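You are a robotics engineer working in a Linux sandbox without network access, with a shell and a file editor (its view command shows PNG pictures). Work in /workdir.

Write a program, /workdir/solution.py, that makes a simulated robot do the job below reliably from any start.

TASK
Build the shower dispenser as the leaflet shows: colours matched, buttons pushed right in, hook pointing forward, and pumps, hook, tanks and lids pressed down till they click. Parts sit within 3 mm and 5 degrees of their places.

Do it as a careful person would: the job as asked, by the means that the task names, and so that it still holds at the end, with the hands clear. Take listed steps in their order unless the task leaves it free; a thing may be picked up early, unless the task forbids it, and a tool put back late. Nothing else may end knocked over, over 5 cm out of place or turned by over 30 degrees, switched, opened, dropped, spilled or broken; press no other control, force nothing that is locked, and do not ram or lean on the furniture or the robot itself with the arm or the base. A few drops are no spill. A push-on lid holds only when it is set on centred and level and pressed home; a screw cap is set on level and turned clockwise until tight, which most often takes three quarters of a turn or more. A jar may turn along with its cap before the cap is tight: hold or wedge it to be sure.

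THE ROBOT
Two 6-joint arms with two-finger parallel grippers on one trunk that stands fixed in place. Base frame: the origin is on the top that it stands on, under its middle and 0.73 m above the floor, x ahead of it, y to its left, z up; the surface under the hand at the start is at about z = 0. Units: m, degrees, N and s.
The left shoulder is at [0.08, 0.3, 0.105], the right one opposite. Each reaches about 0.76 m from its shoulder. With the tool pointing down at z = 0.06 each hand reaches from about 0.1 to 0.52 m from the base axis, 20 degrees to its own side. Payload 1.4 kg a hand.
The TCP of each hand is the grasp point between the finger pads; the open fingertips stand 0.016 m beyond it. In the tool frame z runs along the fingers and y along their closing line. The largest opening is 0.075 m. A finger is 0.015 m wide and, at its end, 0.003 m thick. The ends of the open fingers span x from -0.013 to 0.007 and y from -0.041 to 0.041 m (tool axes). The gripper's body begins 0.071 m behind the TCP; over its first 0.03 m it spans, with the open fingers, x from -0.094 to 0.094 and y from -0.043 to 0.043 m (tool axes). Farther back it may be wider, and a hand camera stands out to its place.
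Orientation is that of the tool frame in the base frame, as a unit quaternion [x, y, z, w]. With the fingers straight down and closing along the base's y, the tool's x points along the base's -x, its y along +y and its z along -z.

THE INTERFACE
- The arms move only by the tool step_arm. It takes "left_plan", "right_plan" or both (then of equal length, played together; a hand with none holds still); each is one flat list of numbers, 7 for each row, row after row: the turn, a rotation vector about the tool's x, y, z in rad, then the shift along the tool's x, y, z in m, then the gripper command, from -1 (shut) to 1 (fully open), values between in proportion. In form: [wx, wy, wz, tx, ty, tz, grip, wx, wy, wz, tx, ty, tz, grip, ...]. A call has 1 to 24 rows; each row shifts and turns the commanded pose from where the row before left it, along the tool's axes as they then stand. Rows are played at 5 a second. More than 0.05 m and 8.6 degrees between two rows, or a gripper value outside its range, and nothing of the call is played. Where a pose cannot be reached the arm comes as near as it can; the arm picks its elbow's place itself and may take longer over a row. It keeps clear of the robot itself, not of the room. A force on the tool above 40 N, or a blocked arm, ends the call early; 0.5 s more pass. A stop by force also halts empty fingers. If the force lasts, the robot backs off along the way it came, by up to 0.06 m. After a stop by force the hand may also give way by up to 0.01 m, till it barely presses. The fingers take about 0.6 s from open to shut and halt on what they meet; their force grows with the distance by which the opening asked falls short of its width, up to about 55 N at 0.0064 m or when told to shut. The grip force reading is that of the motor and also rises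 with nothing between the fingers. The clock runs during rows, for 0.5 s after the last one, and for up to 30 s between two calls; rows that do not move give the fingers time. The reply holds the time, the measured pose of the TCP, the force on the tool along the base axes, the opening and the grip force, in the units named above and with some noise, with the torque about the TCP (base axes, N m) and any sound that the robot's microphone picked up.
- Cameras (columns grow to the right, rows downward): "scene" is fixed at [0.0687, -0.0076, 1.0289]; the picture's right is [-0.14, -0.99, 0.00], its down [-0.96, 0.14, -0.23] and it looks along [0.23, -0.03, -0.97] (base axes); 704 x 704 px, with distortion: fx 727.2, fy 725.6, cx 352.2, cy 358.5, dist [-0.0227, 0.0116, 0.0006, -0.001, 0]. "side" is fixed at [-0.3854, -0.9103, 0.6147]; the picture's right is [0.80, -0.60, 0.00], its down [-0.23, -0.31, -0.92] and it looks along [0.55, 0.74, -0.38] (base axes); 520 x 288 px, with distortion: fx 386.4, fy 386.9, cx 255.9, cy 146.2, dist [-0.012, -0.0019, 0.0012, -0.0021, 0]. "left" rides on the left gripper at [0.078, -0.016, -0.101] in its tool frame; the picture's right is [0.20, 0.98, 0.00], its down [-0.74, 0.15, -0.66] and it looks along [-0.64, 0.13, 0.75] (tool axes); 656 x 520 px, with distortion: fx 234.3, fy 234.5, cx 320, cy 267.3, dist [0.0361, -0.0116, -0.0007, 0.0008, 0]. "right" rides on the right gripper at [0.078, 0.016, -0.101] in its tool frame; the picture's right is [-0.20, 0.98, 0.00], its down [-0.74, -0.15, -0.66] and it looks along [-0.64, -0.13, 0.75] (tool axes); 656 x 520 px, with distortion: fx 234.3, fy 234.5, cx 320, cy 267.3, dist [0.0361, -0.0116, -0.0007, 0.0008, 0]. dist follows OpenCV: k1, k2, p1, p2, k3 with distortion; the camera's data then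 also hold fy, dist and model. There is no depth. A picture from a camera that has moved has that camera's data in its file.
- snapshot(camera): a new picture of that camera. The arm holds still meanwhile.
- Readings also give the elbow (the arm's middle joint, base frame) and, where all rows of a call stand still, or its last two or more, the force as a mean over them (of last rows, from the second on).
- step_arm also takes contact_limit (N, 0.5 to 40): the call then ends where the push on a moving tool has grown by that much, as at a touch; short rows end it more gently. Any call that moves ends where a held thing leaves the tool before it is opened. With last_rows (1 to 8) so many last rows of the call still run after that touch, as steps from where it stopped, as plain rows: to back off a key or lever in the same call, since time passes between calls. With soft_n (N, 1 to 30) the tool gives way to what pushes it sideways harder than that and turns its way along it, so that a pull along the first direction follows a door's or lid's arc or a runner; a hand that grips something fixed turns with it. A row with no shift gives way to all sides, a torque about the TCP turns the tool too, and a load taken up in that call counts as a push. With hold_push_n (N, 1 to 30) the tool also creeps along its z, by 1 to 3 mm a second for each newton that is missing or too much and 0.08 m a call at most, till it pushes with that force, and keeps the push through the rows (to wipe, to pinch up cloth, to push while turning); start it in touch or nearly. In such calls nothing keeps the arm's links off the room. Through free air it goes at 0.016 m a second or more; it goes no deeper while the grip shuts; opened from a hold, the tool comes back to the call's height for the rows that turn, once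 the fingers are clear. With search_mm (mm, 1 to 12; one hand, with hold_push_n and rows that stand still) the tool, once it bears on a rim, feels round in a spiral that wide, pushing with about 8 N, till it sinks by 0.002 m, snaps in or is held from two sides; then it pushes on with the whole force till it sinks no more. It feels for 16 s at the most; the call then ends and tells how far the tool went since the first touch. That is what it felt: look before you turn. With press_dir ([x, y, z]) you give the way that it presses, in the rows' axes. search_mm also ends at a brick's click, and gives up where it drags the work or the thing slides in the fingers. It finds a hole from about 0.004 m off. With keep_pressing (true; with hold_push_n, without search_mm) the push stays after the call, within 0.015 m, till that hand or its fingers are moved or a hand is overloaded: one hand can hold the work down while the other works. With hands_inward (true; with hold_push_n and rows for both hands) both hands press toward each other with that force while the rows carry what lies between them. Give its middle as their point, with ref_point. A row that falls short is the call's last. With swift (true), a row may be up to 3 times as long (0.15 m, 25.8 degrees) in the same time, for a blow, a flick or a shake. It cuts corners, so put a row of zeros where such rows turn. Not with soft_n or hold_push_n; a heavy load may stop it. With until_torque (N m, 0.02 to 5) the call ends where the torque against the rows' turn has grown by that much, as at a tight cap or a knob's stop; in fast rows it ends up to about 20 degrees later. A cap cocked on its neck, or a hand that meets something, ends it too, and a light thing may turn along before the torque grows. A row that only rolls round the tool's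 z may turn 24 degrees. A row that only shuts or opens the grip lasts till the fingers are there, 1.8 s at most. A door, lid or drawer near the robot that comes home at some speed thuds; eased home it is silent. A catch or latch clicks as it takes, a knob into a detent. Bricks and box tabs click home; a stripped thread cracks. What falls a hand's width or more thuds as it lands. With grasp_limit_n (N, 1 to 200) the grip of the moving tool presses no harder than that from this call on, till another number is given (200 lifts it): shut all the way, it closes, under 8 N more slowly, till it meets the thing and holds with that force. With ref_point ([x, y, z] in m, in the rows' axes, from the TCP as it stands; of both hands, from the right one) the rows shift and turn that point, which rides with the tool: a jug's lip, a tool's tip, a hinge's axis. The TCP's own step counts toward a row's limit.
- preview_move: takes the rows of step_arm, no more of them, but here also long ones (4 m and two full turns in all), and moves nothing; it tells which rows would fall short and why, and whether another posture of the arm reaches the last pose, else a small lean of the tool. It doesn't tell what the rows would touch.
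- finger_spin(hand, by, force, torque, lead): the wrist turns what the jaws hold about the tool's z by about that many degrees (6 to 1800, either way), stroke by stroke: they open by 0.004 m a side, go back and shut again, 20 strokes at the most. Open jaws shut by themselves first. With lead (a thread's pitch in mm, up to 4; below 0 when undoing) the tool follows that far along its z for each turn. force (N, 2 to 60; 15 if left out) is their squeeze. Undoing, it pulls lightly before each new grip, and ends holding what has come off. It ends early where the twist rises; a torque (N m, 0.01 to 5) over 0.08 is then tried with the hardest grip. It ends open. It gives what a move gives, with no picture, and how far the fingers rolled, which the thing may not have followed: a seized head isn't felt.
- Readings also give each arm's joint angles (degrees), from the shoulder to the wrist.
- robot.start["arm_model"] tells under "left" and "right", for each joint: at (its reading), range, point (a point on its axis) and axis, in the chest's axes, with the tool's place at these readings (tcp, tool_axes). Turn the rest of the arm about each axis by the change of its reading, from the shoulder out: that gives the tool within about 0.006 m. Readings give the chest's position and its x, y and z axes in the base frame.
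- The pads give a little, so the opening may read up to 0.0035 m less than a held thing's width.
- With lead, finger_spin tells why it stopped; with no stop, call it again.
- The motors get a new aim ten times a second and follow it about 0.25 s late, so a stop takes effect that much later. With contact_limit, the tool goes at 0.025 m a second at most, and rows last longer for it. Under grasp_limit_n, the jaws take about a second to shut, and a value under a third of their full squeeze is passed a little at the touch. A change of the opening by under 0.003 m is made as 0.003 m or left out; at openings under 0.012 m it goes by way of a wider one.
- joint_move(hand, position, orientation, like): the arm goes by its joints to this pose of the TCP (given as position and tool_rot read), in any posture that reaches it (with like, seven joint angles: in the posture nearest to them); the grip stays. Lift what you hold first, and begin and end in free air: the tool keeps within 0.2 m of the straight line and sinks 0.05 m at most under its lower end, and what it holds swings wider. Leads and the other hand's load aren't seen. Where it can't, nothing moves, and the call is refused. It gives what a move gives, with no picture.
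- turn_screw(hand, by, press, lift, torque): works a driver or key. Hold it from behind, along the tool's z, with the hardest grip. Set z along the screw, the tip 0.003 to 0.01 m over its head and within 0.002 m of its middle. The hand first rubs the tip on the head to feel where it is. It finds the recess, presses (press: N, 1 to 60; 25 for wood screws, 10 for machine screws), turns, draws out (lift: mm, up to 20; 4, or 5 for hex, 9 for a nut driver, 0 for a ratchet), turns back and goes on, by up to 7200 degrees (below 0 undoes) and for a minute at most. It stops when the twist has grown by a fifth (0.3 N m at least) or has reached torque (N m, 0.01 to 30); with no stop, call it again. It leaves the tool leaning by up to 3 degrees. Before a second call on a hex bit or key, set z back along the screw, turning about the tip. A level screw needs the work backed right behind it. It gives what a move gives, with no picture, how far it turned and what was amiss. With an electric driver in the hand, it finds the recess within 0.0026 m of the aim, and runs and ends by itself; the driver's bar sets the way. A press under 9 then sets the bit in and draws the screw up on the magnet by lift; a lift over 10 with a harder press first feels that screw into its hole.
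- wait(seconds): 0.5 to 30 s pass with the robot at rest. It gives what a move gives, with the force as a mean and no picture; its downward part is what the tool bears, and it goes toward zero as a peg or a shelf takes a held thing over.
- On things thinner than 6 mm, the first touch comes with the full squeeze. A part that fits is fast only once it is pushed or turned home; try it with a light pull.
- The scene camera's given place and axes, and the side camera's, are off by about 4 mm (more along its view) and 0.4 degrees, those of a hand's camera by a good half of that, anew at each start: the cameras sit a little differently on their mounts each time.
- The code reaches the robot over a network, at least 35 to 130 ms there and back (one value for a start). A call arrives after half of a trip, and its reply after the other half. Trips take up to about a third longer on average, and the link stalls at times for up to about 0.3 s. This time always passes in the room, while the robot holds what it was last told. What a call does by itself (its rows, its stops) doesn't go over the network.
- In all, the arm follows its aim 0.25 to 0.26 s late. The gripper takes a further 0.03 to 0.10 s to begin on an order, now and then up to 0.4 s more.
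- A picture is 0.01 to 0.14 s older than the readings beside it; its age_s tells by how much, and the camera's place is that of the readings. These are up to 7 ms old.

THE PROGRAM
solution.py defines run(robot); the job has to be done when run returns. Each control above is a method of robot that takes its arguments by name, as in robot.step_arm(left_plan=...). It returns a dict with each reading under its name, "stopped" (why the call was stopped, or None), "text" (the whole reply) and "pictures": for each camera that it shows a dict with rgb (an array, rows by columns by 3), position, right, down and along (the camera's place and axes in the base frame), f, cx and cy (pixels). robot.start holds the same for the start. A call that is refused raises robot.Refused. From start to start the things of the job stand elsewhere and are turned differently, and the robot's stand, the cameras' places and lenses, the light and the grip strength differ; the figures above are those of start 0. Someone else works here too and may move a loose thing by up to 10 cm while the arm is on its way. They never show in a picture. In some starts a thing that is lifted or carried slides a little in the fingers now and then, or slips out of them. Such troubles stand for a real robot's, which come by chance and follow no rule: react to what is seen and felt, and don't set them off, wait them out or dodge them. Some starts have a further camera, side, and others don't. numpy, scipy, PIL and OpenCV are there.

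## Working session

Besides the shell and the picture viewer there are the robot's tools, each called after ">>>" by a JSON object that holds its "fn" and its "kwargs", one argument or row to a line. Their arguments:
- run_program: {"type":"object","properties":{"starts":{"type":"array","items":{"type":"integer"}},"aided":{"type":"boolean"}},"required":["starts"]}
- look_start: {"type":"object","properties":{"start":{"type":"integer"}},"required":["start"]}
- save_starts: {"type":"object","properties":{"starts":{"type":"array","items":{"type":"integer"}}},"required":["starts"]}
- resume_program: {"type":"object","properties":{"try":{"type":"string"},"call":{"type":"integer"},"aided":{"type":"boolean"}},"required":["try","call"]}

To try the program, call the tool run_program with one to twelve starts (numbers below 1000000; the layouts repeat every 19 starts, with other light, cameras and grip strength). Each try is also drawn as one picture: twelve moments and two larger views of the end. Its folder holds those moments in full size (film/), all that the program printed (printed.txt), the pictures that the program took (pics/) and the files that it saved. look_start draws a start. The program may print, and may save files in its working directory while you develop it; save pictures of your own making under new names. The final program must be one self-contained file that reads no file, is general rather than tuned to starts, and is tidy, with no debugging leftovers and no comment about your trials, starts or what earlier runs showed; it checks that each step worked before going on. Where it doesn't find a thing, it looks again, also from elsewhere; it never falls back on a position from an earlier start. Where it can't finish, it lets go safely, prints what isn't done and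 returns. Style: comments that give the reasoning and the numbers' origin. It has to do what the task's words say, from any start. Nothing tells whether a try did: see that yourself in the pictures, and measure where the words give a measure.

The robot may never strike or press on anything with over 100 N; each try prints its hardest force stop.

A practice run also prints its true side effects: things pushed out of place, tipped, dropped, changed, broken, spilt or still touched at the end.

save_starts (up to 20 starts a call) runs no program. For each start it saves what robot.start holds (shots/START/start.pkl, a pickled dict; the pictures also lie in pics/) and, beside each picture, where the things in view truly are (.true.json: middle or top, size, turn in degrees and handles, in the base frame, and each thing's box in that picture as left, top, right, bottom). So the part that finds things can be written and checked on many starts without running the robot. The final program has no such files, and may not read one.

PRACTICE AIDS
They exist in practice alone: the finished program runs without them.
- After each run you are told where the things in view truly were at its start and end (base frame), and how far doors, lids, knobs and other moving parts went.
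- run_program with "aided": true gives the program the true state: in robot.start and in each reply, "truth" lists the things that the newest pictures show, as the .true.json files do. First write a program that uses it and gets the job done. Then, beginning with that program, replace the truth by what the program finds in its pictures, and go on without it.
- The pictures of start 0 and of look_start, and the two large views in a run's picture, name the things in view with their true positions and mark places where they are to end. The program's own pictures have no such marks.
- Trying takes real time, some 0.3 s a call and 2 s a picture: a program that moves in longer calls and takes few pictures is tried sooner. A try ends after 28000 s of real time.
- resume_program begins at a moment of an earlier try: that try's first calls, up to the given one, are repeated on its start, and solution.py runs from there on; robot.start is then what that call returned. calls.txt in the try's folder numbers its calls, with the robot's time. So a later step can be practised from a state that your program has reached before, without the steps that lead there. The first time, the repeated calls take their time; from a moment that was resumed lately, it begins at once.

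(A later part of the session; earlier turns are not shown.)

```bash
cd /workdir && cat src/f_bench.py src/g_arm.py
```

```text
# --------------------------------------------------------------------------
# The bench: where everything is, as far as the pictures have shown it.
# --------------------------------------------------------------------------

BODY, LEAFLET = body_shape(), leaflet_shape()
LEAFLET_LEAN = about(Y, 30 * DEG)
BOARD = ([-136, -347, 0], [144, 373, BOARD_TOP])
# The robot's own foot plates and columns, and the foot of the camera's pole.
POLE = box([-250, -70, 130], [20, 70, 600])
STANDS = [box([-80, -55, 0], [52, 55, 130])] + [
    box([x0, 300 * side - wide, 0], [x1, 300 * side + wide, z]) for side in (1, -1)
    for x0, x1, wide, z in ((20, 100, 102, 6), (15, 105, 45, 110))]
LEVEL = spread([0.3, 0.3, 4], [3, 3, 0.3])  # how unsure a part is that lies flat,
TIPPED = spread([7, 7, 4], [3, 3, 4])       # and one that may lean on something
FOUND = 0.42                                # true fits score 0.5 to 0.9, false ones under 0.35


def box_corners(pose, half):
    return carry(pose, block(-half, half))


class Bench:
    def __init__(self):
        self.body, self.leaflet, self.clutter = None, None, []
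        self.parts = [Part(PUMP) for _ in COLOURS] + [Part(HOOK)] + [
            Part(kind, colour) for kind in (BUTTON, TANK, LID) for colour in COLOURS]

    # ----- What is where

    def others(self, *without):
        return [part for part in self.parts if part.pose is not None and part not in without]

    def ground(self):
        return [box([-500, -900, -50], [900, 900, 0]), box(*BOARD, self.body)]

    def fixtures(self):
        body = [([FRONT, -111, 0], [40.5, 111, DECK]), ([36.5, -85, 0], [40.5, 107, PLATE_TOP]),
                ([-52, 88, 0], [53, 122, 20]), ([-52, -122, 0], [53, -88, 20])]  # the last two: its jig
        if self.leaflet is None:  # then all that is behind the board is kept clear
            leaflet = box([0, -400, 0], [150, 400, 304], self.body @ shift(0.16 * X) @ LEAFLET_LEAN)
        else:
            leaflet = box([0, -210, 0], [150, 210, 304], self.leaflet)
        return [box(*corners, self.body) for corners in body] + [leaflet, POLE] + STANDS + self.clutter

    def obstacles(self, *without):
        """Every box, the table and the board first."""
        return self.ground() + self.fixtures() + [one for part in self.others(*without)
                                                  for one in part.boxes()]

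    def solids(self, *without):
        """What may hide a part."""
        return placed(BODY, self.body) + [one for part in self.others(*without)
                                          for one in placed(part.shape, part.pose)]

    def height(self, points):
        """Of the ground under these points."""
        local = carry(inverse(self.body), np.atleast_2d(points))[:, :2] / MM
        return ((local > BOARD[0][:2]) & (local < BOARD[1][:2])).all(1) * BOARD_TOP * MM

    def seats(self, part):
        """The free places where this part belongs."""
        columns = [BAY[part.colour]] if part.colour else BAY.values() if part.kind is PUMP else [0]
        seats = [self.body @ shift(part.kind.seat + y * MM * Y) for y in columns]
        taken = [other.seat for other in self.parts if other.seat is not None and other is not part]
        return [seat for seat in seats if not any(np.allclose(seat, one) for one in taken)]

    # ----- Finding things

    def find_body(self, view):
        """Its pink stripe is tried on every pink patch of about that size."""
        stripe, fits = np.array([-29.5, BAY["pink"], DECK]) * MM, []
        for points, area in view.blobs("pink", stripe[2], np.ones(view.size[::-1], np.uint8)):
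            if 200 < area / MM ** 2 < 1200:
                poses = shift(points.mean(0)) @ turns(120) @ shift(-stripe)
                fits += [fit([view], BODY, pose, spread([0.1, 0.1, 2], [4, 4, 3]))
                         for pose in sweep(view, BODY, poses, (6 * MM, 6 * MM))[:1]]
        best = max(fits, key=lambda one: one.score, default=None)
        if best is not None and best.score > FOUND:
            heading = np.arctan2(best.pose[1, 0], best.pose[0, 0])
            self.body = shift(best.pose[:3, 3] * [1, 1, 0]) @ about(Z, heading)
        return self.body is not None

    def locate(self, view, sigma, frame):
        """Correct a view's pose by the body and the parts that are home in it."""
        shape = Shape.joined([(BODY, np.eye(4))] + [(part.shape, inverse(self.body) @ part.pose)
                                                    for part in self.parts if part.home])
        loose = [one for part in self.others() if not part.home for one in placed(part.shape, part.pose)]
        return fit([view], shape, self.body, sigma, frame, loose)

    def find_surroundings(self, view):
        """The leaflet, somewhere behind the board, and the cloth beside it."""
        poses = self.body @ shift(0.18 * X) @ about(Z, np.arange(-24, 25, 2) * DEG) @ LEAFLET_LEAN
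        fits = [fit([view], LEAFLET, pose, spread([0.1, 0.5, 1.5], [5, 5, 0.3]), solids=self.solids())
                for pose in sweep(view, LEAFLET, poses, (0.06, 0.18), self.solids())[:2]]
        best = max(fits, key=lambda one: one.score, default=None)
        if best is not None and best.score > 0.3:
            self.leaflet = best.pose
        for points, area in view.blobs("yellow", 0.025, self.work_area(view)):
            if area > 0.06 ** 2:
                middle, size, angle = cv2.minAreaRect(points[:, :2].astype(np.float32))
                # Its ragged, soft fringe may be brushed; the heap is up to 7 cm high.
                self.clutter.append((shift([*middle, 0.03]) @ about(Z, angle * DEG),
                                     np.r_[np.multiply(size, 0.4), 0.03]))

    def work_area(self, view):
        middle = self.body[1, 3]
        return view.outline(block([0.03, middle - 0.62, 0], [0.68, middle + 0.62, 0.001]))

    def unexplained(self, view):
        """The pixels of the work area that no known thing covers."""
        known = [box_corners(*one) for one in self.fixtures()[:2] + STANDS[1:]]
        known += [part.corners() for part in self.others()]
        if self.leaflet is not None:
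            known.append(carry(self.leaflet, LEAFLET.corners))
        covered = np.max([view.outline(corners) for corners in known], 0)
        return self.work_area(view) & (1 - cv2.dilate(covered, np.ones((3, 3), np.uint8)))

    def lay(self, view, part, pose):
        """Move a pose along the line of sight until the part just touches the ground."""
        ray = pose[:3, 3] - view.pose[:3, 3]
        points = carry(pose, np.vstack([part.shape.points, part.shape.corners]))
        return shift(ray * (self.height(points) - points[:, 2]).max() / min(ray[2], -0.03)) @ pose

    def level(self, view, part, guess):
        """The pose nearest to a guess in which a part lies flat, along the line of sight."""
        kind = part.kind
        ups = np.array([rest[2, :3] @ twin[:3, :3].T for rest, _ in kind.rests for twin in kind.twins])
        up = guess[:3, :3] @ ups[(ups @ guess[2, :3]).argmax()]
        righting = spin(unit(np.cross(up, Z)) * np.arccos(min(up[2], 1)))
        flat = shift(guess[:3, 3]) @ righting @ rigid(guess[:3, :3])
        rise = self.height(flat[:3, 3])[0] - carry(flat, part.shape.corners)[:, 2].min()
        ray = flat[:3, 3] - view.pose[:3, 3]
        return shift(ray * rise / min(ray[2], -0.03)) @ flat

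    def over_edge(self, part, pose):
        """The way off the board, if a part lies across its edge or within 6 mm outside it."""
        beyond = (carry(inverse(self.body) @ pose, part.shape.corners)[:, None, :2] / MM
                  - np.array(BOARD)[:, :2]) * [[-1], [1]]
        if beyond.max() > 0 and beyond.max((1, 2)).min() < 6:
            return self.body[:3, :3] @ [-X, -Y, X, Y][beyond.max(0).argmax()]

    def may_lean(self, part, pose):
        balls = part.kind.balls
        touching = box_gaps(carry(pose, balls[:, :3]), balls[:, 3], self.obstacles(part)[2:]).min() < 0
        return touching or self.over_edge(part, pose) is not None

    def refit(self, view, part, guess):
        """Fit a loose part near a guess: lying flat, unless leaning explains it better."""
        solids, level = self.solids(part), self.level(view, part, guess)
        flat = fit([view], part.shape, level, LEVEL, solids=solids)
        if not self.may_lean(part, flat.pose):
            return flat
        starts, outward = [guess], self.over_edge(part, flat.pose)
        if outward is not None:
            tilts = about(np.cross(Z, outward), np.array([10, 20, 30]) * DEG)
            starts += [self.lay(view, part, shift(flat.pose[:3, 3]) @ tilt @ rigid(flat.pose[:3, :3]))
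                       for tilt in tilts]
        rough = (fit([view], part.shape, start, TIPPED, solids=solids) for start in starts)
        tipped = max((fit([view], part.shape, self.lay(view, part, one.pose), spread(2, [1.5, 1.5, 0.7]), solids=solids)
                      for one in rough), key=lambda one: one.merit)
        # A part across the board's edge is as likely to lean as not, and one that leant will still do so.
        lead = -0.03 if apart(level, guess)[1] > 6 * DEG else 0.12 if outward is None else 0.03
        return tipped if tipped.score > flat.score + lead else flat

    def candidates(self, view, part, allowed):
        """Fits of a part to the unexplained patches of its colour, likeliest first."""
        kind, solids, fits = part.kind, self.solids(part), []
        look = part.colour or ("black" if kind is PUMP else "grey")
        face = np.prod(np.sort(2 * kind.half)[1:])
        # Pale wood is nearly grey, so patches of the hook must be grey beyond doubt.
        for points, area in view.blobs(look, BOARD_TOP * MM + kind.half.min(), allowed,
                                       0.75 if kind is HOOK else 0.5):
            if not 0.08 < area / face < 6:
                continue
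            span = np.minimum(np.ptp(points[:, :2], axis=0) / 3 + kind.half.max() / 2, 0.055)
            under = self.height(points.mean(0))[0]
            for number, (rest, period) in enumerate(kind.rests):
                poses = kind.lying(rest, period, 10)
                spot = view.at_height(view.project(points.mean(0)), under + poses[0, 2, 3])[0]
                for pose in sweep(view, part.shape, shift([*spot[:2], under]) @ poses, span, solids)[:2]:
                    found = fit([view], part.shape, pose, LEVEL, solids=solids)
                    found.score -= 0.05 * (number >= kind.usual)
                    fits.append(found)
        return sorted(fits, key=lambda one: -one.merit)

    def find_parts(self, view):
        """Look for the parts that have no place. Large ones go first and hide their pixels."""
        tried = {}
        for part in sorted(self.parts, key=lambda part: -part.kind.half.prod()):
            if part.pose is not None or part.held:
                continue
            allowed = self.unexplained(view)
            if part.name not in tried:
                tried[part.name] = self.candidates(view, part, allowed)
            fits = [one for one in tried[part.name] if one.count > 12
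                    and sample(allowed, view.project(one.pose[None, None, :3, 3])).all()]
            fits = [self.refit(view, part, one.pose) for one in fits[:3] if one.merit >= 0.7 * fits[0].merit]
            best = max(fits, key=lambda one: one.merit, default=None)
            if best is not None and best.score > FOUND and best.merit > 8:
                part.pose = best.pose
            part.debug = [round(one.score, 2) for one in fits]

    def review(self, view, close):
        """Check the loose parts in plain sight. Returns those that are nowhere in this view."""
        doubtful = {}
        for part in [part for part in self.others() if part.seat is None]:
            sight = view.sees(carry(part.pose, part.shape.points), self.solids(part)).mean()
            if sight < 0.6 or close and length(part.pose[:3, 3] - view.pose[:3, 3]) > 0.28:
                continue
            # Only from close by can a button's 38 mm be told from its 36 mm.
            guesses = turns(4)[:2 if close and part.kind is BUTTON else 1]
            found = max((self.refit(view, part, part.pose @ turn) for turn in guesses),
                        key=lambda one: one.score)
            part.debug = found.score
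            if found.score < FOUND:
                doubtful[part], part.pose = part.pose, None
            elif close or apart(found.pose, part.pose)[0] > 5 * MM:
                part.pose = found.pose
        self.find_parts(view)
        lost = [part for part in doubtful if part.pose is None]
        for part in lost:
            part.pose = doubtful[part]
        return lost


# --------------------------------------------------------------------------
# Driving an arm whose joints have friction and whose readings are off.
# --------------------------------------------------------------------------

READY = np.array([0, -10, 75, 75, 0, 0]) * DEG
PLAY = np.array([0.25, 0.6, 0.5, 0.6, 0.55, 0.38]) * DEG  # friction stops a joint so far short
BACKLASH = np.array([0.17, 0, 0, 0, 0, 0]) * DEG          # the base trails its motor by this
# What the readings may be off by: each joint, the base's place, and each joint
# once more for the part that changes with the posture.
ERRORS = np.r_[np.array([2, 2, 2, 3, 3, 4]) * DEG, np.array([9, 9, 3]) * MM, np.full(6, 0.25 * DEG)]
SQUEEZE = 60  # N; in a lighter grip the parts swivel at a touch
UPPER_ARM_BOX = box([-52, -52, -40], [52, 52, 264])


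class Trouble(Exception):
    """A step went wrong: the job looks again and plans anew."""


class Arm:
    """Joint angles q are those of the readings; poses are true ones, in the bench's frame."""

    def __init__(self, robot, hand):
        self.robot, self.hand = robot, hand
        self.stand = np.array([0.06, 0.3 * SIDE[hand], 0.105])
        self.parked = READY + [100 * DEG * SIDE[hand], 0, 0, 0, 0, 0]
        self.clicks, self.shunned = 0, np.zeros((0, 6))  # heard so far; postures that it failed to reach
        self.take(robot.start)
        self.mount = inverse(forward(self.stand, self.q)) @ given_pose(robot.start["pictures"][hand])
        self.errors, self.doubt, self.seen_at = np.zeros(15), np.diag(ERRORS ** 2), self.q
        self.aim, self.wanted = self.q.copy(), self.q.copy()  # as commanded, and as meant
        self.way, self.play, self.sag = np.zeros(6), PLAY.copy(), np.zeros(6)
        self.opening = FULL_GAP
        # What it holds, how wide that is, and the tool's pose in that part's frame.
        self.part, self.width, self.grasp = None, None, None

    # ----- Where it is

    def take(self, reply):
        def read(name):
            return reply[f"{self.hand}_{name}"]
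        turn = Rotation.from_quat(read("tool_rot")).as_matrix()
        self.q = solve(self.stand, rigid(turn, read("position")))
        self.gap, self.force = read("finger_gap"), np.array(read("wrist_force"))
        self.clicks += any(sound in reply["text"] for sound in ("snap", "click"))

    @property
    def base(self):
        return self.stand + self.errors[6:9]

    @property
    def offset(self):
        return self.errors[:6] + self.errors[9:]

    def tool(self):
        return forward(self.base, self.q + self.offset - BACKLASH * self.way)

    def solve(self, poses):
        return solve(self.base, poses) - self.offset

    def is_parked(self):
        return abs(self.wanted - self.parked).max() < DEG

    def load(self):
        """The balls of what it holds, in the tool frame."""
        if self.part is None:
            return NO_LOAD
        balls = self.part.kind.balls
        return np.c_[carry(inverse(self.grasp), balls[:, :3]), balls[:, 3]]

    def gaps(self, q, gap, boxes, load=NO_LOAD):
        """Between the arm, with a load, and each box; last, its own upper arm."""
        points, radii = arm_balls(self.base, q + self.offset, gap, load)
        front = len(HAND_BALLS) + len(load)
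        upper = links(self.base, q + self.offset)[0]
        own = box_gaps(carry(inverse(upper), points[..., :front, :]), radii[:front], [UPPER_ARM_BOX])
        return np.concatenate([box_gaps(points, radii, boxes), own], -1)

    def outline(self):
        """Boxes round this arm, for the other one to keep clear of."""
        upper, fore, _, tool = links(self.base, self.q + self.offset)
        return [box([-50, -50, -40], [50, 50, 310], upper), box([-50, -50, 0], [50, 50, 330], fore),
                box([-100, -60, -210], [100, 60, 20], tool)]

    # ----- Learning its errors (a Kalman filter)

    def slopes(self):
        """The tool's twist for a change of each error."""
        joints = jacobian(self.q + self.offset)
        return np.hstack([joints, np.vstack([np.zeros((3, 3)), self.tool()[:3, :3].T]), joints])

    def uncertainty(self):
        """Of the tool's pose. What was learnt of another posture fades within some 25 degrees."""
        keep = np.r_[np.ones(9), np.full(6, np.exp(-length(self.q - self.seen_at) / (25 * DEG)))]
        self.errors, self.seen_at = self.errors * keep, self.q
        self.doubt = self.doubt * np.outer(keep, keep) + np.diag((1 - keep ** 2) * ERRORS ** 2)
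        return np.sqrt(np.diag(self.slopes() @ self.doubt @ self.slopes().T))

    def learn(self, tool, weight):
        """Take in where a picture puts the tool."""
        # Edge samples err alike, so the fit is half as sure as it reckons.
        noise = 4 * np.linalg.inv(weight + np.diag(spread(20, 100) ** -2.0)) + np.diag(spread(0.03, 0.1) ** 2)
        before = self.errors
        for _ in range(3):
            slopes = self.slopes()
            gain = self.doubt @ slopes.T @ np.linalg.inv(slopes @ self.doubt @ slopes.T + noise)
            miss = untwist(inverse(self.tool()) @ tool) + slopes @ (self.errors - before)
            self.errors = before + gain @ miss
        self.doubt = self.doubt - gain @ slopes @ self.doubt

    # ----- Moving

    def send(self, aims, **options):
        """Play commanded joint angles as rows."""
        chain = [self.aim]
        for aim in aims:  # rows may be 0.05 m and 8.6 degrees long
            far, turn = apart(forward(self.stand, chain[-1]), forward(self.stand, aim))
            chain += list(np.linspace(chain[-1], aim, int(max(far / 0.046, turn / (8 * DEG))) + 2)[1:])
        poses = forward(self.stand, chain)
        rows = np.c_[untwist(inverse(poses[:-1]) @ poses[1:]),
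                     np.full(len(chain) - 1, 2 * self.opening / FULL_GAP - 1)]
        for first in range(0, len(rows), 24):
            plan = {f"{self.hand}_plan": rows[first:first + 24].ravel().tolist()}
            reply = self.robot.step_arm(**plan, **options)
            self.take(reply)
            self.aim = chain[min(first + 24, len(rows))]
            if reply["stopped"] or "out of reach" in reply["text"]:
                self.give_up(f"was stopped ({reply['stopped'] or 'out of reach'})")

    def give_up(self, why):
        """Aim where the arm stands. Rows are relative, so only joint_move can make sure of that."""
        self.shunned = np.vstack([self.shunned, self.wanted])
        self.aim, self.wanted, self.sag = self.q.copy(), self.q.copy(), np.zeros(6)
        pose = forward(self.stand, self.q)
        with contextlib.suppress(self.robot.Refused):
            self.take(self.robot.joint_move(hand=self.hand, position=pose[:3, 3].tolist(),
                                            orientation=Rotation.from_matrix(pose[:3, :3]).as_quat().tolist()))
        raise Trouble(f"the {self.hand} arm {why}")

    def follow(self, path):
        """Lead each joint by its play, the way it is going, so that it keeps to the path."""
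        aims = []
        for q in list(path) + [path[-1]]:
            self.way = np.clip(self.way + (q - self.wanted) / (0.15 * DEG), -1, 1)
            self.wanted = q
            aims.append(q + self.sag + self.way * (self.play + BACKLASH))
        self.send(aims)

    def shortfall(self):
        """Of each joint after a move through free air, from which its play is learnt."""
        miss = self.wanted + BACKLASH * self.way - self.q
        if abs(miss + self.sag).max() > 3 * DEG:
            self.give_up("is held up")
        self.play = np.clip(self.play + 0.12 * miss * self.way, PLAY / 2, PLAY * 2.5)
        return miss

    def travel(self, waypoints):
        """Straight in the joints, halting at each corner, as the arm lags by a row or more."""
        path, self.sag = [], np.zeros(6)
        for a, b in zip([self.wanted, *waypoints], waypoints):
            poses = forward(self.stand, np.linspace(a, b, 11))
            far, turn = apart(poses[:-1], poses[1:])
            count = int(10 * max(far.max() / 0.03, turn.max() / (6.5 * DEG))) + 3
            share = np.linspace(0, 1, count + 1)[1:, None]
            path += list(a + (b - a) * (share + share ** 2 * (3 - 2 * share)) / 2) + [b]
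        self.follow(path)
        self.shortfall()

    def aimed(self):
        return forward(self.base, self.wanted + self.offset)

    def line(self, start, goal, step):
        """Joint angles along a straight move of the tool."""
        six = untwist(inverse(start) @ goal)
        count = int(max(length(six[3:]) / step, length(six[:3]) / (3 * DEG))) + 1
        path = self.solve(start @ twist(np.linspace(0, 1, count + 1)[:, None] * six))
        if limit_gap(path).min() < -1.5 * DEG:
            raise Trouble(f"the {self.hand} arm cannot reach along a straight move")
        return path

    def glide(self, goal, step=8 * MM):
        self.follow(self.line(self.aimed(), goal, step)[1:])

    def aside(self, goal, axis, point):
        """By how much a point of the tool is beside its place, seen along an axis."""
        return across((carry(self.tool(), point[None]) - carry(goal, point[None]))[0], axis)

    def settle(self, goal, back, axis, point, within):
        """Come to a pose from `back` of it, again and again until a point is well in line.

        A joint at rest sticks and then jumps, so small corrections fail. A run-up that
        takes every joint the same way each time ends within some 0.7 mm, and can be aimed.
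        """
        for tries in range(8):
            path = self.line(shift(back) @ goal, goal, 5 * MM)
            last = path[-1] - path[-2]
            way = np.where(abs(last) > 0.1 * DEG, np.sign(last), np.where(self.way < 0, -1, 1))
            lazy = abs(path[-1] - path[0]) < 0.7 * DEG
            start = np.where(lazy, path[-1] - 0.7 * DEG * way, path[0])
            lead_in = self.line(self.aimed(), shift(back) @ goal, 8 * MM)
            self.follow([*lead_in[1:-1], start, start, *np.where(lazy, path[-1], path)])
            self.sag += self.shortfall() / (1.5 + tries / 2)
            if self.aside(goal, axis, point) < within * (1 + tries / 8):
                break

    def bear(self, goal, way, point, force):
        """Push with a point of the tool, from as far as it has got on its line to a goal.

        A command set deeper would bend the soft wrist and push sideways. Leading each
        joint by its share of the load keeps the tool straight and the force true.
        """
        reached = (self.tool()[:3, 3] - goal[:3, 3]) @ way
        self.wanted = self.line(self.aimed(), shift(way * (reached + MM)) @ goal, 1)[-1]
        lead = leads(self.wanted + self.offset, point, force)
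        aim = self.wanted + self.sag + lead * min(1, MOST_LEAD / abs(lead).max())
        self.send([*np.linspace(self.aim, aim, 4)[1:], aim, aim])

    def ease(self):
        """Take the push off where the tool stands."""
        self.wanted, self.sag = self.q.copy(), np.zeros(6)
        self.send(np.linspace(self.aim, self.wanted, 4)[1:])

    def set_fingers(self, gap):
        """With a limit, even one above their full force, the fingers shut gently."""
        self.opening = np.clip(gap, 0, FULL_GAP)
        self.send([self.aim] * (5 if gap else 8), grasp_limit_n=SQUEEZE)
```

```bash
cd /workdir && cat src/h_plan.py
```

```text
# --------------------------------------------------------------------------
# Planning: which hand takes a part how, and whether it is set down on the way.
# --------------------------------------------------------------------------

OPENING = 7 * MM  # the least by which the fingers open beyond a part
REGRASP = 1.5     # the cost of setting a part down; a plain, roomy grasp costs about 0.3
HARDEST = 36      # N; friction takes a tenth of it, and the robot stops at 40
TIPS = block([-7, -3, 16], [6, 3, 16]) * MM  # corners of the shut fingers' end


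def effort(arm, tools, path, gap, boxes):
    """What it costs to take each tool pose through shifts (steps x poses x 3); inf if it can't be."""
    q = arm.solve(shift(path) @ tools)
    margin, cost = limit_gap(q).min(0), np.full(len(tools), np.inf)
    ok = margin > 2 * DEG
    if ok.any():
        gaps = arm.gaps(q[:, ok], np.broadcast_to(gap, ok.shape)[ok], boxes).min(0)
        # The ground's height is surer than the places of things, so it may come nearer.
        ground, things = gaps[:, :2].min(1), gaps[:, 2:].min(1)
        lean = np.arccos(np.clip(-tools[ok, 2, 2], -1, 1))
        failed = length(q[:, ok, None] - arm.shunned).min(0)
        # The robot itself stops a hand up to 2 cm before it would touch its own arm.
        total = (2 * np.exp(-margin[ok] / (6 * DEG)) + 0.6 * (lean / (60 * DEG)) ** 2
                 + 1.5 * np.exp(-abs(ground) / (2 * MM)) + 3 * np.exp(-abs(things) / (3 * MM))
                 + 3 * np.exp(-abs(gaps[:, -1]) / (15 * MM)) + 2 * np.exp(-failed / (20 * DEG)).sum(1))
        cost[ok] = np.where(np.minimum(ground, things) > 0.3 * MM, total, np.inf)
    return cost


def nearby(boxes, point):
    """The ground, and the boxes that a hand at this point, or its arm, could touch."""
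    gaps = box_gaps(point[None], 0, boxes)
    return [one for k, (one, gap) in enumerate(zip(boxes, gaps))
            if k < 2 or gap < 0.16 or box_corners(*one)[:, 2].max() > 0.09]


class Station:
    """A pose in which a part is taken up or let go: on the ground, or part way into a seat."""

    def __init__(self, kind, pose, boxes, seated=False):
        self.kind, self.seat, self.pose = kind, None, pose
        self.out, self.lead = Z, np.zeros((0, 3))
        self.ahead = 0  # the cost that is still to come after it
        if seated:
            self.seat, self.out = pose, -pose[:3, :3] @ kind.way
            self.pose = shift(self.out * (kind.travel - kind.carried)) @ pose
            self.lead = self.out * kind.carried + kind.lead @ pose[:3, :3].T
        self.boxes = nearby(boxes, pose[:3, 3])

    def clear(self, tools):
        """How far a tool must draw back for its fingertips to be 25 mm clear of the part."""
        top = max((box_corners(self.pose @ pose, half) @ self.out).max() for pose, half in self.kind.boxes)
        return np.maximum(top - (carry(tools, TIPS) @ self.out).min(-1) + 25 * MM, 35 * MM)

    def options(self, arm, grasps, widths):
        """Tool poses and their costs, for each grasp and each twin of the part's pose."""
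        tools = self.pose @ self.kind.twins @ grasps[:, None]
        # No finger gets under a part, so the fingers close within 20 degrees of level.
        some = (abs(tools[..., 2, 1]) < 0.35) & (tools[..., 2, 2] < 0.1)
        cost = np.full(some.shape, np.inf)
        if some.any():
            back = np.linspace(0, self.clear(tools[some]), 4)[..., None] * self.out
            path = np.vstack([back, self.lead[:, None] + 0 * back[:1]])
            gap = np.broadcast_to(widths[:, None] + OPENING, some.shape)[some]
            cost[some] = effort(arm, tools[some], path, gap, self.boxes)
        if self.seat is not None:
            # A camera is least sure along its line of sight, so that should run the way in.
            sight = unit((tools @ arm.mount)[..., :3, 3] - self.pose[:3, 3])
            cost += (between(sight, self.out) / (60 * DEG)) ** 2 * 2.2 * MM / self.kind.slack
        return tools, cost

    def costs(self, arms):
        """For each arm and each of the kind's grasps."""
        return np.array([self.options(arm, self.kind.grasps, self.kind.widths)[1].min(1) for arm in arms])

    def opening(self, arm, tool, width):
        """The gap that leaves the fingers as much room inside as outside, up to 12 mm."""
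        q = arm.solve(shift(np.linspace(0, self.clear(tool), 4)[:, None] * self.out) @ tool)
        gaps = np.minimum(width + np.arange(OPENING, 25 * MM, MM), FULL_GAP)
        outside = arm.gaps(q[:, None] + np.zeros((len(gaps), 6)), gaps, self.boxes)
        sound = outside[..., :2].min((0, 2)) > outside[:, 0, :2].min() - 0.5 * MM
        return gaps[(np.minimum(outside[..., 2:].min((0, 2)), (gaps - width) / 2) * sound).argmax()]


class Plan:
    """The cheapest ways for a part to its seat, straight or by free places on the board.

    Given boxes to keep free, the part is only to be laid aside, anywhere outside them.
    """

    def __init__(self, bench, arms, part, keep_free=None):
        self.bench, self.arms, self.part, self.kind = bench, arms, part, part.kind
        self.boxes, self.stages = bench.obstacles(part), []
        if keep_free is None:
            self.goals = [Station(self.kind, seat, self.boxes, True) for seat in bench.seats(part)]
        else:
            self.goals = [Station(self.kind, pose, self.boxes)
                          for pose in self.places(keep_free, self.kind.rests[:self.kind.usual])]
        if not self.goals:
            raise Trouble(f"there is no place for the {part.name}")
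        # For each arm and grasp, the cost from holding the part to having it at a goal.
        self.held = np.min([goal.costs(arms) for goal in self.goals], 0)

    def places(self, keep_free, rests):
        """Poses in which the part may lie on the board, at the eight roomiest spots."""
        boxes, balls = self.boxes[2:] + keep_free, self.kind.balls
        grid = np.mgrid[-110:125:10, -320:350:10, 20:21].reshape(3, -1).T
        edge = np.minimum(grid - BOARD[0], BOARD[1] - grid)[:, :2].min(1) * MM
        spots = carry(self.bench.body, grid * MM)
        room = np.minimum(box_gaps(spots[:, None], 0, boxes).min(-1), edge + 20 * MM)
        for _ in range(8):
            spot = spots[room.argmax()]
            room[length(spots - spot) < 0.09] = 0
            for rest, period in rests:
                for pose in shift([*spot[:2], BOARD_TOP * MM]) @ self.kind.lying(rest, period, 30):
                    middles = carry(pose, balls[:, :3])
                    if self.bench.height(middles).all() and box_gaps(middles, balls[:, 3], boxes).min() > 8 * MM:
                        yield pose

    def widen(self):
        """Also allow for setting the part down, up to three times."""
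        if self.stages:
            return
        self.stages = [Station(self.kind, pose, self.boxes) for pose in self.places([], self.kind.rests)]
        costs = np.array([stage.costs(self.arms) for stage in self.stages]).reshape(-1, *self.held.shape)
        for _ in range(3):
            ahead = REGRASP + (costs + self.kind.costs + self.held).min((1, 2))
            self.held = np.minimum(self.held, (costs + ahead[:, None, None]).min(0, initial=np.inf))
        for stage, cost in zip(self.stages, ahead):
            stage.ahead = cost

    def pick(self, near=None):
        """The best way to take the part: cost, arm, tool pose, grasp number and station."""
        here = Station(self.kind, self.part.pose, self.bench.obstacles(self.part))
        tools, costs = (np.array(column) for column in zip(*[
            here.options(arm, self.kind.grasps, self.kind.widths) for arm in self.arms]))
        if near is not None:  # a hand that is there already is worth something
            turn = apart(near.tool(), tools[self.arms.index(near)])[1]
            costs[self.arms.index(near)] -= 0.6 * (turn < 15 * DEG)
        if (costs.min(2) + self.held).min() > REGRASP + 1:
            self.widen()
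        costs = costs + (self.kind.costs + self.held)[..., None]
        best = np.unravel_index(costs.argmin(), costs.shape)
        return costs[best], self.arms[best[0]], tools[best], best[1], here

    def place(self, arm):
        """Where the part goes, as it truly lies in the hand: a station and the part's pose there."""
        for _ in range(2):
            choices = [(station, station.options(arm, arm.grasp[None], np.array([arm.width]))[1][0])
                       for station in self.goals + self.stages]
            station, costs = min(choices, key=lambda one: one[1].min() + min(one[0].ahead, 50))
            if np.isfinite(costs.min()):
                return station, station.pose @ self.kind.twins[costs.argmin()]
            self.widen()
        raise Trouble(f"there is no place for the {self.part.name}")


class Push:
    """The best pose of an arm at the end of pushing a part home, and the point that pushes."""

    def __init__(self, arm, kind, seat, boxes):
        self.arm, self.way = arm, seat[:3, :3] @ kind.way
        # The body stands loose in its jig. A push on a button that slants down by over
        # 11 degrees passes under the jig's back lip, and does not tip the body over it.
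        self.direction = unit(self.way - 0.27 * Z)
        self.width = 2 * kind.half[0] if kind is TANK else 0
        if self.width:  # a tank is open above, so it is pushed by its walls
            tools = (seat @ kind.twins[:, None] @ kind.grasps).reshape(-1, 4, 4)
            tools = tools[(tools[:, 2, 2] < -0.5) & (tools[:, 2, 3] > seat[2, 3] + 15 * MM)]
            spot, slant, self.gap = seat[:3, 3], 0, self.width + OPENING
            self.rise = (spot[2] + kind.half[2] - tools[:, 2, 3].min()) + 30 * MM
        else:
            yaw, lean, roll = np.mgrid[0:360:20, 0:75:5, 0:360:30].reshape(3, -1) * DEG
            tools = about(Z, yaw) @ about(Y, np.pi - lean) @ about(Z, roll - yaw)
            tools = tools[between(tools[:, :3, 2], self.way) < 58 * DEG]
            spot, slant, self.gap = carry(seat, -kind.nose[None])[0], between(tools[:, :3, 2], self.way), 0
            self.rise = kind.travel - kind.carried + 25 * MM
            # The corner or edge of the tips that leads is put on the spot.
            corners = carry(tools, TIPS)
            depth = corners @ self.way
            weight = np.exp((depth - depth.max(1, keepdims=True)) / (0.7 * MM))
            leading = (corners * weight[..., None]).sum(1) / weight.sum(1, keepdims=True)
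            tools = shift(spot - leading - self.way * (depth.max(1) - leading @ self.way)[:, None]) @ tools
        path = np.linspace(-self.rise, 0, 4)[:, None, None] * self.way + np.zeros((len(tools), 3))
        cost = effort(arm, tools, path, self.gap, nearby(boxes, spot)) + (slant / (50 * DEG)) ** 2
        points, ok = carry(inverse(tools), spot[None])[:, 0], np.isfinite(cost)
        if ok.any():
            q = arm.solve(tools[ok])
            lead = leads(q + arm.offset, points[ok], self.direction * (15 if kind is BUTTON else HARDEST))
            cost[ok] += 2 * (abs(lead).max(1) / MOST_LEAD) ** 3 + 3 * (limit_gap(q + lead) < 0)
        self.cost, self.tool, self.point = cost.min(), tools[cost.argmin()], points[cost.argmin()]

    def before(self, distance):
        return shift(-distance * self.way) @ self.tool
```

```bash
cd /workdir && cat src/i_job.py
```

```text
# --------------------------------------------------------------------------
# The job.
# --------------------------------------------------------------------------

SURE = 0.5  # the body scores 0.6 to 0.9 where it is truly found


class Job:
    def __init__(self, robot):
        self.robot, self.bench, self.rng = robot, Bench(), np.random.default_rng(0)
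        self.arms = [Arm(robot, hand) for hand in SIDE]
        self.scene = given_pose(robot.start["pictures"]["scene"])

    # ----- Getting about

    def boxes(self, arm, *without):
        return self.bench.obstacles(*without) + [one for other in self.arms if other is not arm
                                                 for one in other.outline()]

    def move(self, arm, goal, extra=()):
        boxes, load = self.boxes(arm) + list(extra), arm.load()
        for _ in range(3):
            way = route(arm.wanted, goal, lambda q: arm.gaps(q, arm.opening, boxes, load).min(-1), self.rng)
            if way is not None:
                return arm.travel(way[1:])
        raise Trouble(f"the {arm.hand} arm finds no free way")

    def clear_start(self):
        """The fingers may start round the top of a standing tank: first straight up."""
        for arm in self.arms:
            lifts = arm.solve(shift(np.arange(0, 0.05, 0.005)[:, None] * Z) @ arm.tool())
            arm.follow(lifts[limit_gap(lifts) >= min(limit_gap(arm.q), DEG) - 1e-6])
            arm.travel([READY, arm.parked])

    def viewpoints(self, arm, target, count, extra=()):
        """Postures, unlike each other, that show a point to the hand's camera from 15 to 28 cm."""
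        draws = self.rng.normal(size=(8000, 7))
        along = unit(draws[:, :3] * [0.6, 0.6, 0.2] + [0.4, 0, -1])
        right = unit(np.cross(along, draws[:, 3:6]))
        eye = target - along * self.rng.uniform(0.15, 0.28, (len(draws), 1))
        # The fingers fill the picture's lower half, so the point is put above the middle.
        cameras = rigid(np.stack([right, np.cross(along, right), along], -1), eye) @ about(X, -0.3 + 0.08 * draws[:, 6])
        q = arm.solve(cameras @ inverse(arm.mount))
        q = q[limit_gap(q) > 8 * DEG]
        q = q[arm.gaps(q, arm.opening, self.boxes(arm) + list(extra), arm.load()).min(-1) > 0.03]
        if not len(q):
            return []
        chosen = [q[length(q - np.median(q, 0)).argmin()]]
        while len(chosen) < count:
            chosen.append(q[length((q[:, None] - chosen) * LEVER).min(1).argmax()])
        return chosen

    # ----- Looking

    def picture(self, camera):
        return self.robot.snapshot(camera=camera)["pictures"][camera]

    @staticmethod
    def hold_view(arm, view, tool):
        """Put a hand's view at a pose of its tool, with the fingers and their load in the way."""
        view.pose, view.solids = tool @ arm.mount, placed(finger_shape(arm.gap), tool)
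        if arm.part is not None:
            view.solids += placed(arm.part.shape, tool @ inverse(arm.grasp), 3 * MM)

    def register(self, arm, view):
        """Correct what is known of an arm's errors by the bench in its camera's view."""
        sigma, best = arm.uncertainty(), None
        near = np.clip(1.5 * sigma, spread(0.5, 2), spread(1.5, 6))  # how far one fit reaches
        lost = (sigma > near).any()
        for attempt in range(40 if lost else 6):
            errors = self.rng.multivariate_normal(np.zeros(15), arm.doubt) * min(attempt / 4, 1)
            tool = arm.tool() @ twist(arm.slopes() @ errors + near * self.rng.normal(size=6) * (attempt > 0))
            self.hold_view(arm, view, tool)
            found = self.bench.locate(view, near, tool)
            if found.count > (40 if lost else 12) and (best is None or found.merit > best[0].merit):
                best = found, self.bench.body @ inverse(found.pose) @ tool
            if best is not None and best[0].score > SURE + 0.15:
                break
        good = best is not None and best[0].score > SURE
        if good:
            self.hold_view(arm, view, best[1])
            found = self.bench.locate(view, spread(0.5, 2), best[1])
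            arm.learn(self.bench.body @ inverse(found.pose) @ best[1], found.weight)
        self.hold_view(arm, view, arm.tool())
        return good

    def look(self, arm, doubtful=False):
        view = View(self.picture(arm.hand), arm.mount)
        self.register(arm, view)
        if arm.part is not None:
            self.find_in_hand(arm, view, doubtful)
        return view

    def find_in_hand(self, arm, view, doubtful):
        """Between flat pads a part can only slide, and turn about the closing line."""
        tool, solids = arm.tool(), self.bench.solids()
        view.solids = placed(finger_shape(arm.gap), tool)
        view.blind = np.maximum(view.blind, 0.6)  # glare may wash a face's colour out
        guess, pads = tool @ inverse(arm.grasp), tool @ shift(PAD * Z)

        def near(pose, degrees, millimetres):
            sigma = spread([0.6, degrees, 0.6], [millimetres, 0.4, millimetres])
            return fit([view], arm.part.shape, pose, sigma, pads, solids)

        best = near(guess, 1.3, 1.2)
        if doubtful or best.score < SURE + 0.05:  # it may have been taken askew, or have slipped
            slides = spread(0, [3, 0, 3]) * self.rng.normal(size=(19, 6))
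            slipped = pads @ about(Y, np.arange(-45, 46, 5) * DEG) @ twist(slides) @ inverse(pads)
            rough = sorted((near(one @ guess, 3, 5) for one in slipped), key=lambda one: -one.merit)
            found = max((near(one.pose, 3, 2.5) for one in rough[:6]), key=lambda one: one.merit)
            lead = 0.05 if doubtful else 0.17
            if found.score > max(best.score + lead, SURE) and found.merit > (1 + lead) * best.merit:
                best = found
        self.debug = best
        if best.score > 0.35:
            arm.grasp = inverse(best.pose) @ tool
        self.hold_view(arm, view, tool)

    def calibrate(self, arm):
        """Find the camera's place by the fingers, then the arm's errors by the body."""
        # Until then the hand may be 3 cm off, so it stays above the tallest part.
        aloft, good = [box([100, -900, 0], [900, 900, 125])], 0
        mount, fingers = arm.mount, []
        for q in self.viewpoints(arm, self.bench.body[:3, 3] + 0.05 * Z, 8, aloft):
            self.move(arm, q, aloft)
            picture = self.picture(arm.hand)
            fingers.append(View(picture, mount))
            found = fit(fingers, finger_shape(arm.gap), np.eye(4), spread(0.25, [1.7, 1.7, 3]), mount)
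            arm.mount = inverse(found.pose) @ mount
            good += self.register(arm, View(picture, mount))
            if good == 4:
                return self.move(arm, arm.parked, aloft)
        raise Trouble(f"the {arm.hand} camera does not find the dispenser body")

    def scene_view(self):
        return View(self.picture("scene"), self.scene)

    def begin(self):
        self.clear_start()
        for _ in range(3):
            view = self.scene_view()
            if self.bench.find_body(view):
                break
        else:
            raise Trouble("the dispenser body is not to be seen")
        # The body, standing level on the table, fixes the frame that all else is measured in.
        found = self.bench.locate(view, spread(0.5, [5, 5, 8]), view.pose)
        self.scene = view.pose = self.bench.body @ inverse(found.pose) @ view.pose
        self.bench.find_surroundings(view)
        for arm in self.arms:
            self.calibrate(arm)

    def park(self, but=None):
        for arm in self.arms:
            if arm is not but and not arm.is_parked():
                self.move(arm, arm.parked)

    def survey(self):
        self.park()
        self.bench.review(self.scene_view(), False)

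    # ----- Taking and putting

    def hover(self, arm, station, tool, load=NO_LOAD):
        """A pose over another in which the arm has room to come and go."""
        poses = shift((station.clear(tool) + np.arange(0, 0.1, 0.01)[:, None]) * station.out) @ tool
        q = arm.solve(poses)
        within = np.minimum.accumulate(limit_gap(q)) > 2 * DEG
        within[0] = True
        room = arm.gaps(q[within], arm.opening, station.boxes, load).min(-1)
        return poses[np.minimum(room, 20 * MM).argmax()]

    @staticmethod
    @contextlib.contextmanager
    def way_out(arm, *poses):
        """At close quarters, trouble first takes the hand back by these poses."""
        try:
            yield
        except Trouble:
            with contextlib.suppress(Trouble):
                arm.ease()
                if arm.part is None and arm.opening == 0 and arm.gap > 3 * MM:
                    arm.set_fingers(arm.gap + OPENING)
                for pose in poses:
                    arm.glide(pose, 5 * MM)
            raise

    def fetch(self, plan):
        """Bring a hand over the part, look again, and plan again until the hand is in place."""
        part, arm = plan.part, None
        for _ in range(5):
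            cost, chosen, tool, number, here = plan.pick(near=arm)
            if not np.isfinite(cost):
                raise Trouble(f"there is no way to take the {part.name}")
            width, off = part.kind.widths[number], inverse(chosen.tool()) @ tool
            if chosen is arm and across(off[:3, 3], arm.tool()[2, :3]) < 15 * MM \
                    and length(untwist(off)[:3]) < 15 * DEG:
                break
            arm = chosen
            self.park(but=arm)
            arm.opening = here.opening(arm, tool, width)
            self.move(arm, arm.solve(self.hover(arm, here, tool)))
            if part in self.bench.review(self.look(arm), True):
                part.pose = None
                raise Trouble(f"the {part.name} is not where it was")
        else:
            raise Trouble(f"the {part.name} looks different each time")

        arm.opening = here.opening(arm, tool, width)
        with self.way_out(arm, shift(here.clear(tool) * Z) @ tool):
            arm.settle(shift((here.clear(tool) - 15 * MM) * Z) @ tool, 15 * MM * Z, Z, PAD * Z, 1.3 * MM)
            arm.glide(tool, 6 * MM)
            miss = untwist(inverse(tool) @ arm.tool())
            arm.set_fingers(0)
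            if not -5 * MM < arm.gap - width < 2 * MM:
                raise Trouble(f"the fingers did not close on the {part.name}")
            # The pads centre and square the part, so only the rest of the miss stays.
            arm.grasp = inverse(part.pose) @ tool @ twist(miss * [0, 1, 0, 1, 0, 1])
            arm.part, arm.width, part.held, part.pose = part, width, True, None
            arm.glide(self.hover(arm, here, tool, arm.load()))
        self.look(arm, doubtful=self.bench.may_lean(part, here.pose))
        return arm

    def deliver(self, plan, arm):
        """Take the held part to its next station, planned anew if it has shifted on the way."""
        for _ in range(3):
            station, pose = plan.place(arm)
            grasp = arm.grasp
            if station.seat is None:
                self.move(arm, arm.solve(self.hover(arm, station, pose @ grasp, arm.load())))
            else:
                self.move(arm, arm.solve(shift(station.lead[-1]) @ pose @ grasp))
            self.look(arm)
            far, turn = apart(grasp, arm.grasp)
            if far < 3 * MM and turn < 5 * DEG:
                break
        (self.set_down if station.seat is None else self.insert)(arm, station, pose)
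        return station

    def let_go(self, arm, station):
        part, tool = arm.part, arm.tool()
        part.pose, part.held, arm.part = tool @ inverse(arm.grasp), False, None
        arm.set_fingers(arm.width + OPENING)
        arm.opening = station.opening(arm, tool, arm.width)
        arm.glide(self.hover(arm, station, tool), 6 * MM)

    def set_down(self, arm, station, pose):
        part, tool = arm.part, pose @ arm.grasp
        with self.way_out(arm, shift(station.clear(tool) * Z) @ tool):
            arm.glide(shift(8 * MM * Z) @ tool)
            arm.glide(shift(-2 * MM * Z) @ tool, 3 * MM)
            self.let_go(arm, station)
        part.pose = pose

    def insert(self, arm, station, pose):
        """Peck at the seat until the part sinks in: line it up, go in lightly, else lift it off."""
        part, kind, out = arm.part, arm.part.kind, station.out
        clearance = kind.carried + 3 * MM
        back = 14 * MM * unit(station.lead[0] - out * clearance)
        side = np.cross(out, station.seat[:3, 1])
        with self.way_out(arm, *(shift(np.vstack([out * clearance, station.lead])) @ pose @ arm.grasp)):
            for lead in station.lead[-2::-1]:
                arm.glide(shift(lead) @ pose @ arm.grasp)
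            for peck in range(9):
                # Should the camera mislead, later pecks go round its aim, 137 degrees apart.
                nudge = spin(out * peck * 137 * DEG)[:3, :3] @ side * 0.4 * kind.slack * max(peck - 1, 0) ** 0.5
                goal = shift(nudge) @ pose
                for _ in range(3):
                    gate = shift(out * clearance) @ goal @ arm.grasp
                    nose = carry(inverse(arm.grasp), kind.nose[None])[0]
                    arm.settle(gate, back, out, nose, 0.4 * kind.slack)
                    self.look(arm)
                    aside = arm.aside(shift(out * clearance) @ goal @ arm.grasp, out, nose)
                    if aside < 0.6 * kind.slack:
                        break
                if aside > 2 * kind.slack:
                    raise Trouble(f"the {part.name} cannot be lined up")
                if self.sink(arm, station, goal @ arm.grasp, nose):
                    part.seat = station.seat
                    return self.let_go(arm, station)
                arm.glide(shift(out * clearance) @ goal @ arm.grasp, 4 * MM)
            raise Trouble(f"the {part.name} does not go into its seat")

    def sink(self, arm, station, goal, nose):
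        """Go in with a few newtons. Tells whether the part is more than half as deep as was meant."""
        def short():
            end = carry(arm.tool() @ inverse(arm.grasp), kind.nose[None]) - carry(station.pose, kind.nose[None])
            return end[0] @ station.out

        kind = arm.part.kind
        arm.glide(goal, 2.5 * MM)
        for force in (4, 7):
            if short() > 2 * MM:
                arm.bear(goal, -station.out, nose, -force * station.out)
        arm.ease()
        self.look(arm)
        return short() < 0.5 * kind.carried

    # ----- Pressing home

    def measure(self, part, view):
        """By how much a part stands proud of its seat. Raises if it is not in there."""
        kind, out = part.kind, -part.seat[:3, :3] @ part.kind.way
        sigma = spread(1.5, 0.6 + 3 * abs(kind.way))
        found = max((fit([view], part.shape, shift(out * proud) @ part.seat, sigma, solids=self.bench.solids(part))
                     for proud in np.arange(0, kind.travel, 5 * MM)), key=lambda one: one.merit)
        self.debug = found
        if found.score < 0.35:
            part.seat = part.pose = None
            raise Trouble(f"the {part.name} is not in its seat")
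        part.pose = found.pose
        return (found.pose[:3, 3] - part.seat[:3, 3]) @ out

    def best_push(self, part, seat):
        """An arm that is out already is worth something."""
        return min((Push(arm, part.kind, seat, self.bench.obstacles(part)) for arm in self.arms),
                   key=lambda push: push.cost + 0.5 * push.arm.is_parked())

    def press(self, part):
        """Push harder step by step until the part clicks."""
        push = self.best_push(part, part.seat)
        if not np.isfinite(push.cost):
            raise Trouble(f"there is no room to press the {part.name}")
        arm, back = push.arm, -15 * MM * push.way
        self.park(but=arm)
        arm.opening = push.gap + 5 * MM * (push.gap > 0)
        self.move(arm, arm.solve(push.before(push.rise)))
        proud = max(self.measure(part, self.look(arm)), 0)
        clicks = arm.clicks
        with self.way_out(arm, push.before(push.rise)):
            arm.settle(push.before(push.rise - 18 * MM if push.width else proud + 5 * MM),
                       back, push.way, push.point, 1.2 * MM)
            if push.width:
                arm.glide(push.before(proud), 5 * MM)
                arm.set_fingers(0)
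            arm.glide(push.tool, 3 * MM)
            for force in np.linspace(6, HARDEST, 6):
                if arm.clicks == clicks:
                    arm.bear(push.tool, push.way, push.point, force * push.direction)
            arm.ease()
            if push.width:
                arm.set_fingers(push.gap)
            arm.glide(push.before(push.rise), 6 * MM)
        proud = self.measure(part, self.look(arm))
        if arm.clicks == clicks and proud > 1.5 * MM:
            raise Trouble(f"the {part.name} did not go home")
        part.home, part.pose = True, part.seat

    # ----- The order of work

    def advance(self, waiting):
        """Bring one of the parts of the present step nearer to being home."""
        seated = [part for part in waiting if part.seat is not None]
        if seated:
            seated[0].attempts += 1
            return self.press(seated[0])
        self.survey()
        plans = [Plan(self.bench, self.arms, part) for part in waiting if part.pose is not None]
        if not plans:
            raise Trouble("missing")
        plan = min(plans, key=lambda plan: plan.pick()[0] + plan.part.attempts)
        plan.part.attempts += 1
        for _ in range(4):
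            if self.deliver(plan, self.fetch(plan)).seat is not None:
                break
            plan = Plan(self.bench, self.arms, plan.part)

    def recover(self):
        """Empty the hands: what has slipped out is looked for anew, what is held is laid down."""
        for arm in self.arms:
            part = arm.part
            if part is not None and arm.gap < arm.width - 6 * MM:
                arm.part, part.held = None, False
            elif part is not None:
                self.look(arm)
                self.deliver(Plan(self.bench, self.arms, part, keep_free=[]), arm)

    def work(self):
        self.begin()
        setbacks = 0
        for kind in STEPS:
            while waiting := [part for part in self.bench.parts if part.kind is kind and not part.home]:
                try:
                    self.recover()
                    self.advance(waiting)
                except Trouble as trouble:
                    setbacks += 1
                    if setbacks > 6:
                        raise
                    self.report(trouble)
        self.park()

    def report(self, trouble):
        print(f"Setback: {trouble}.")
```

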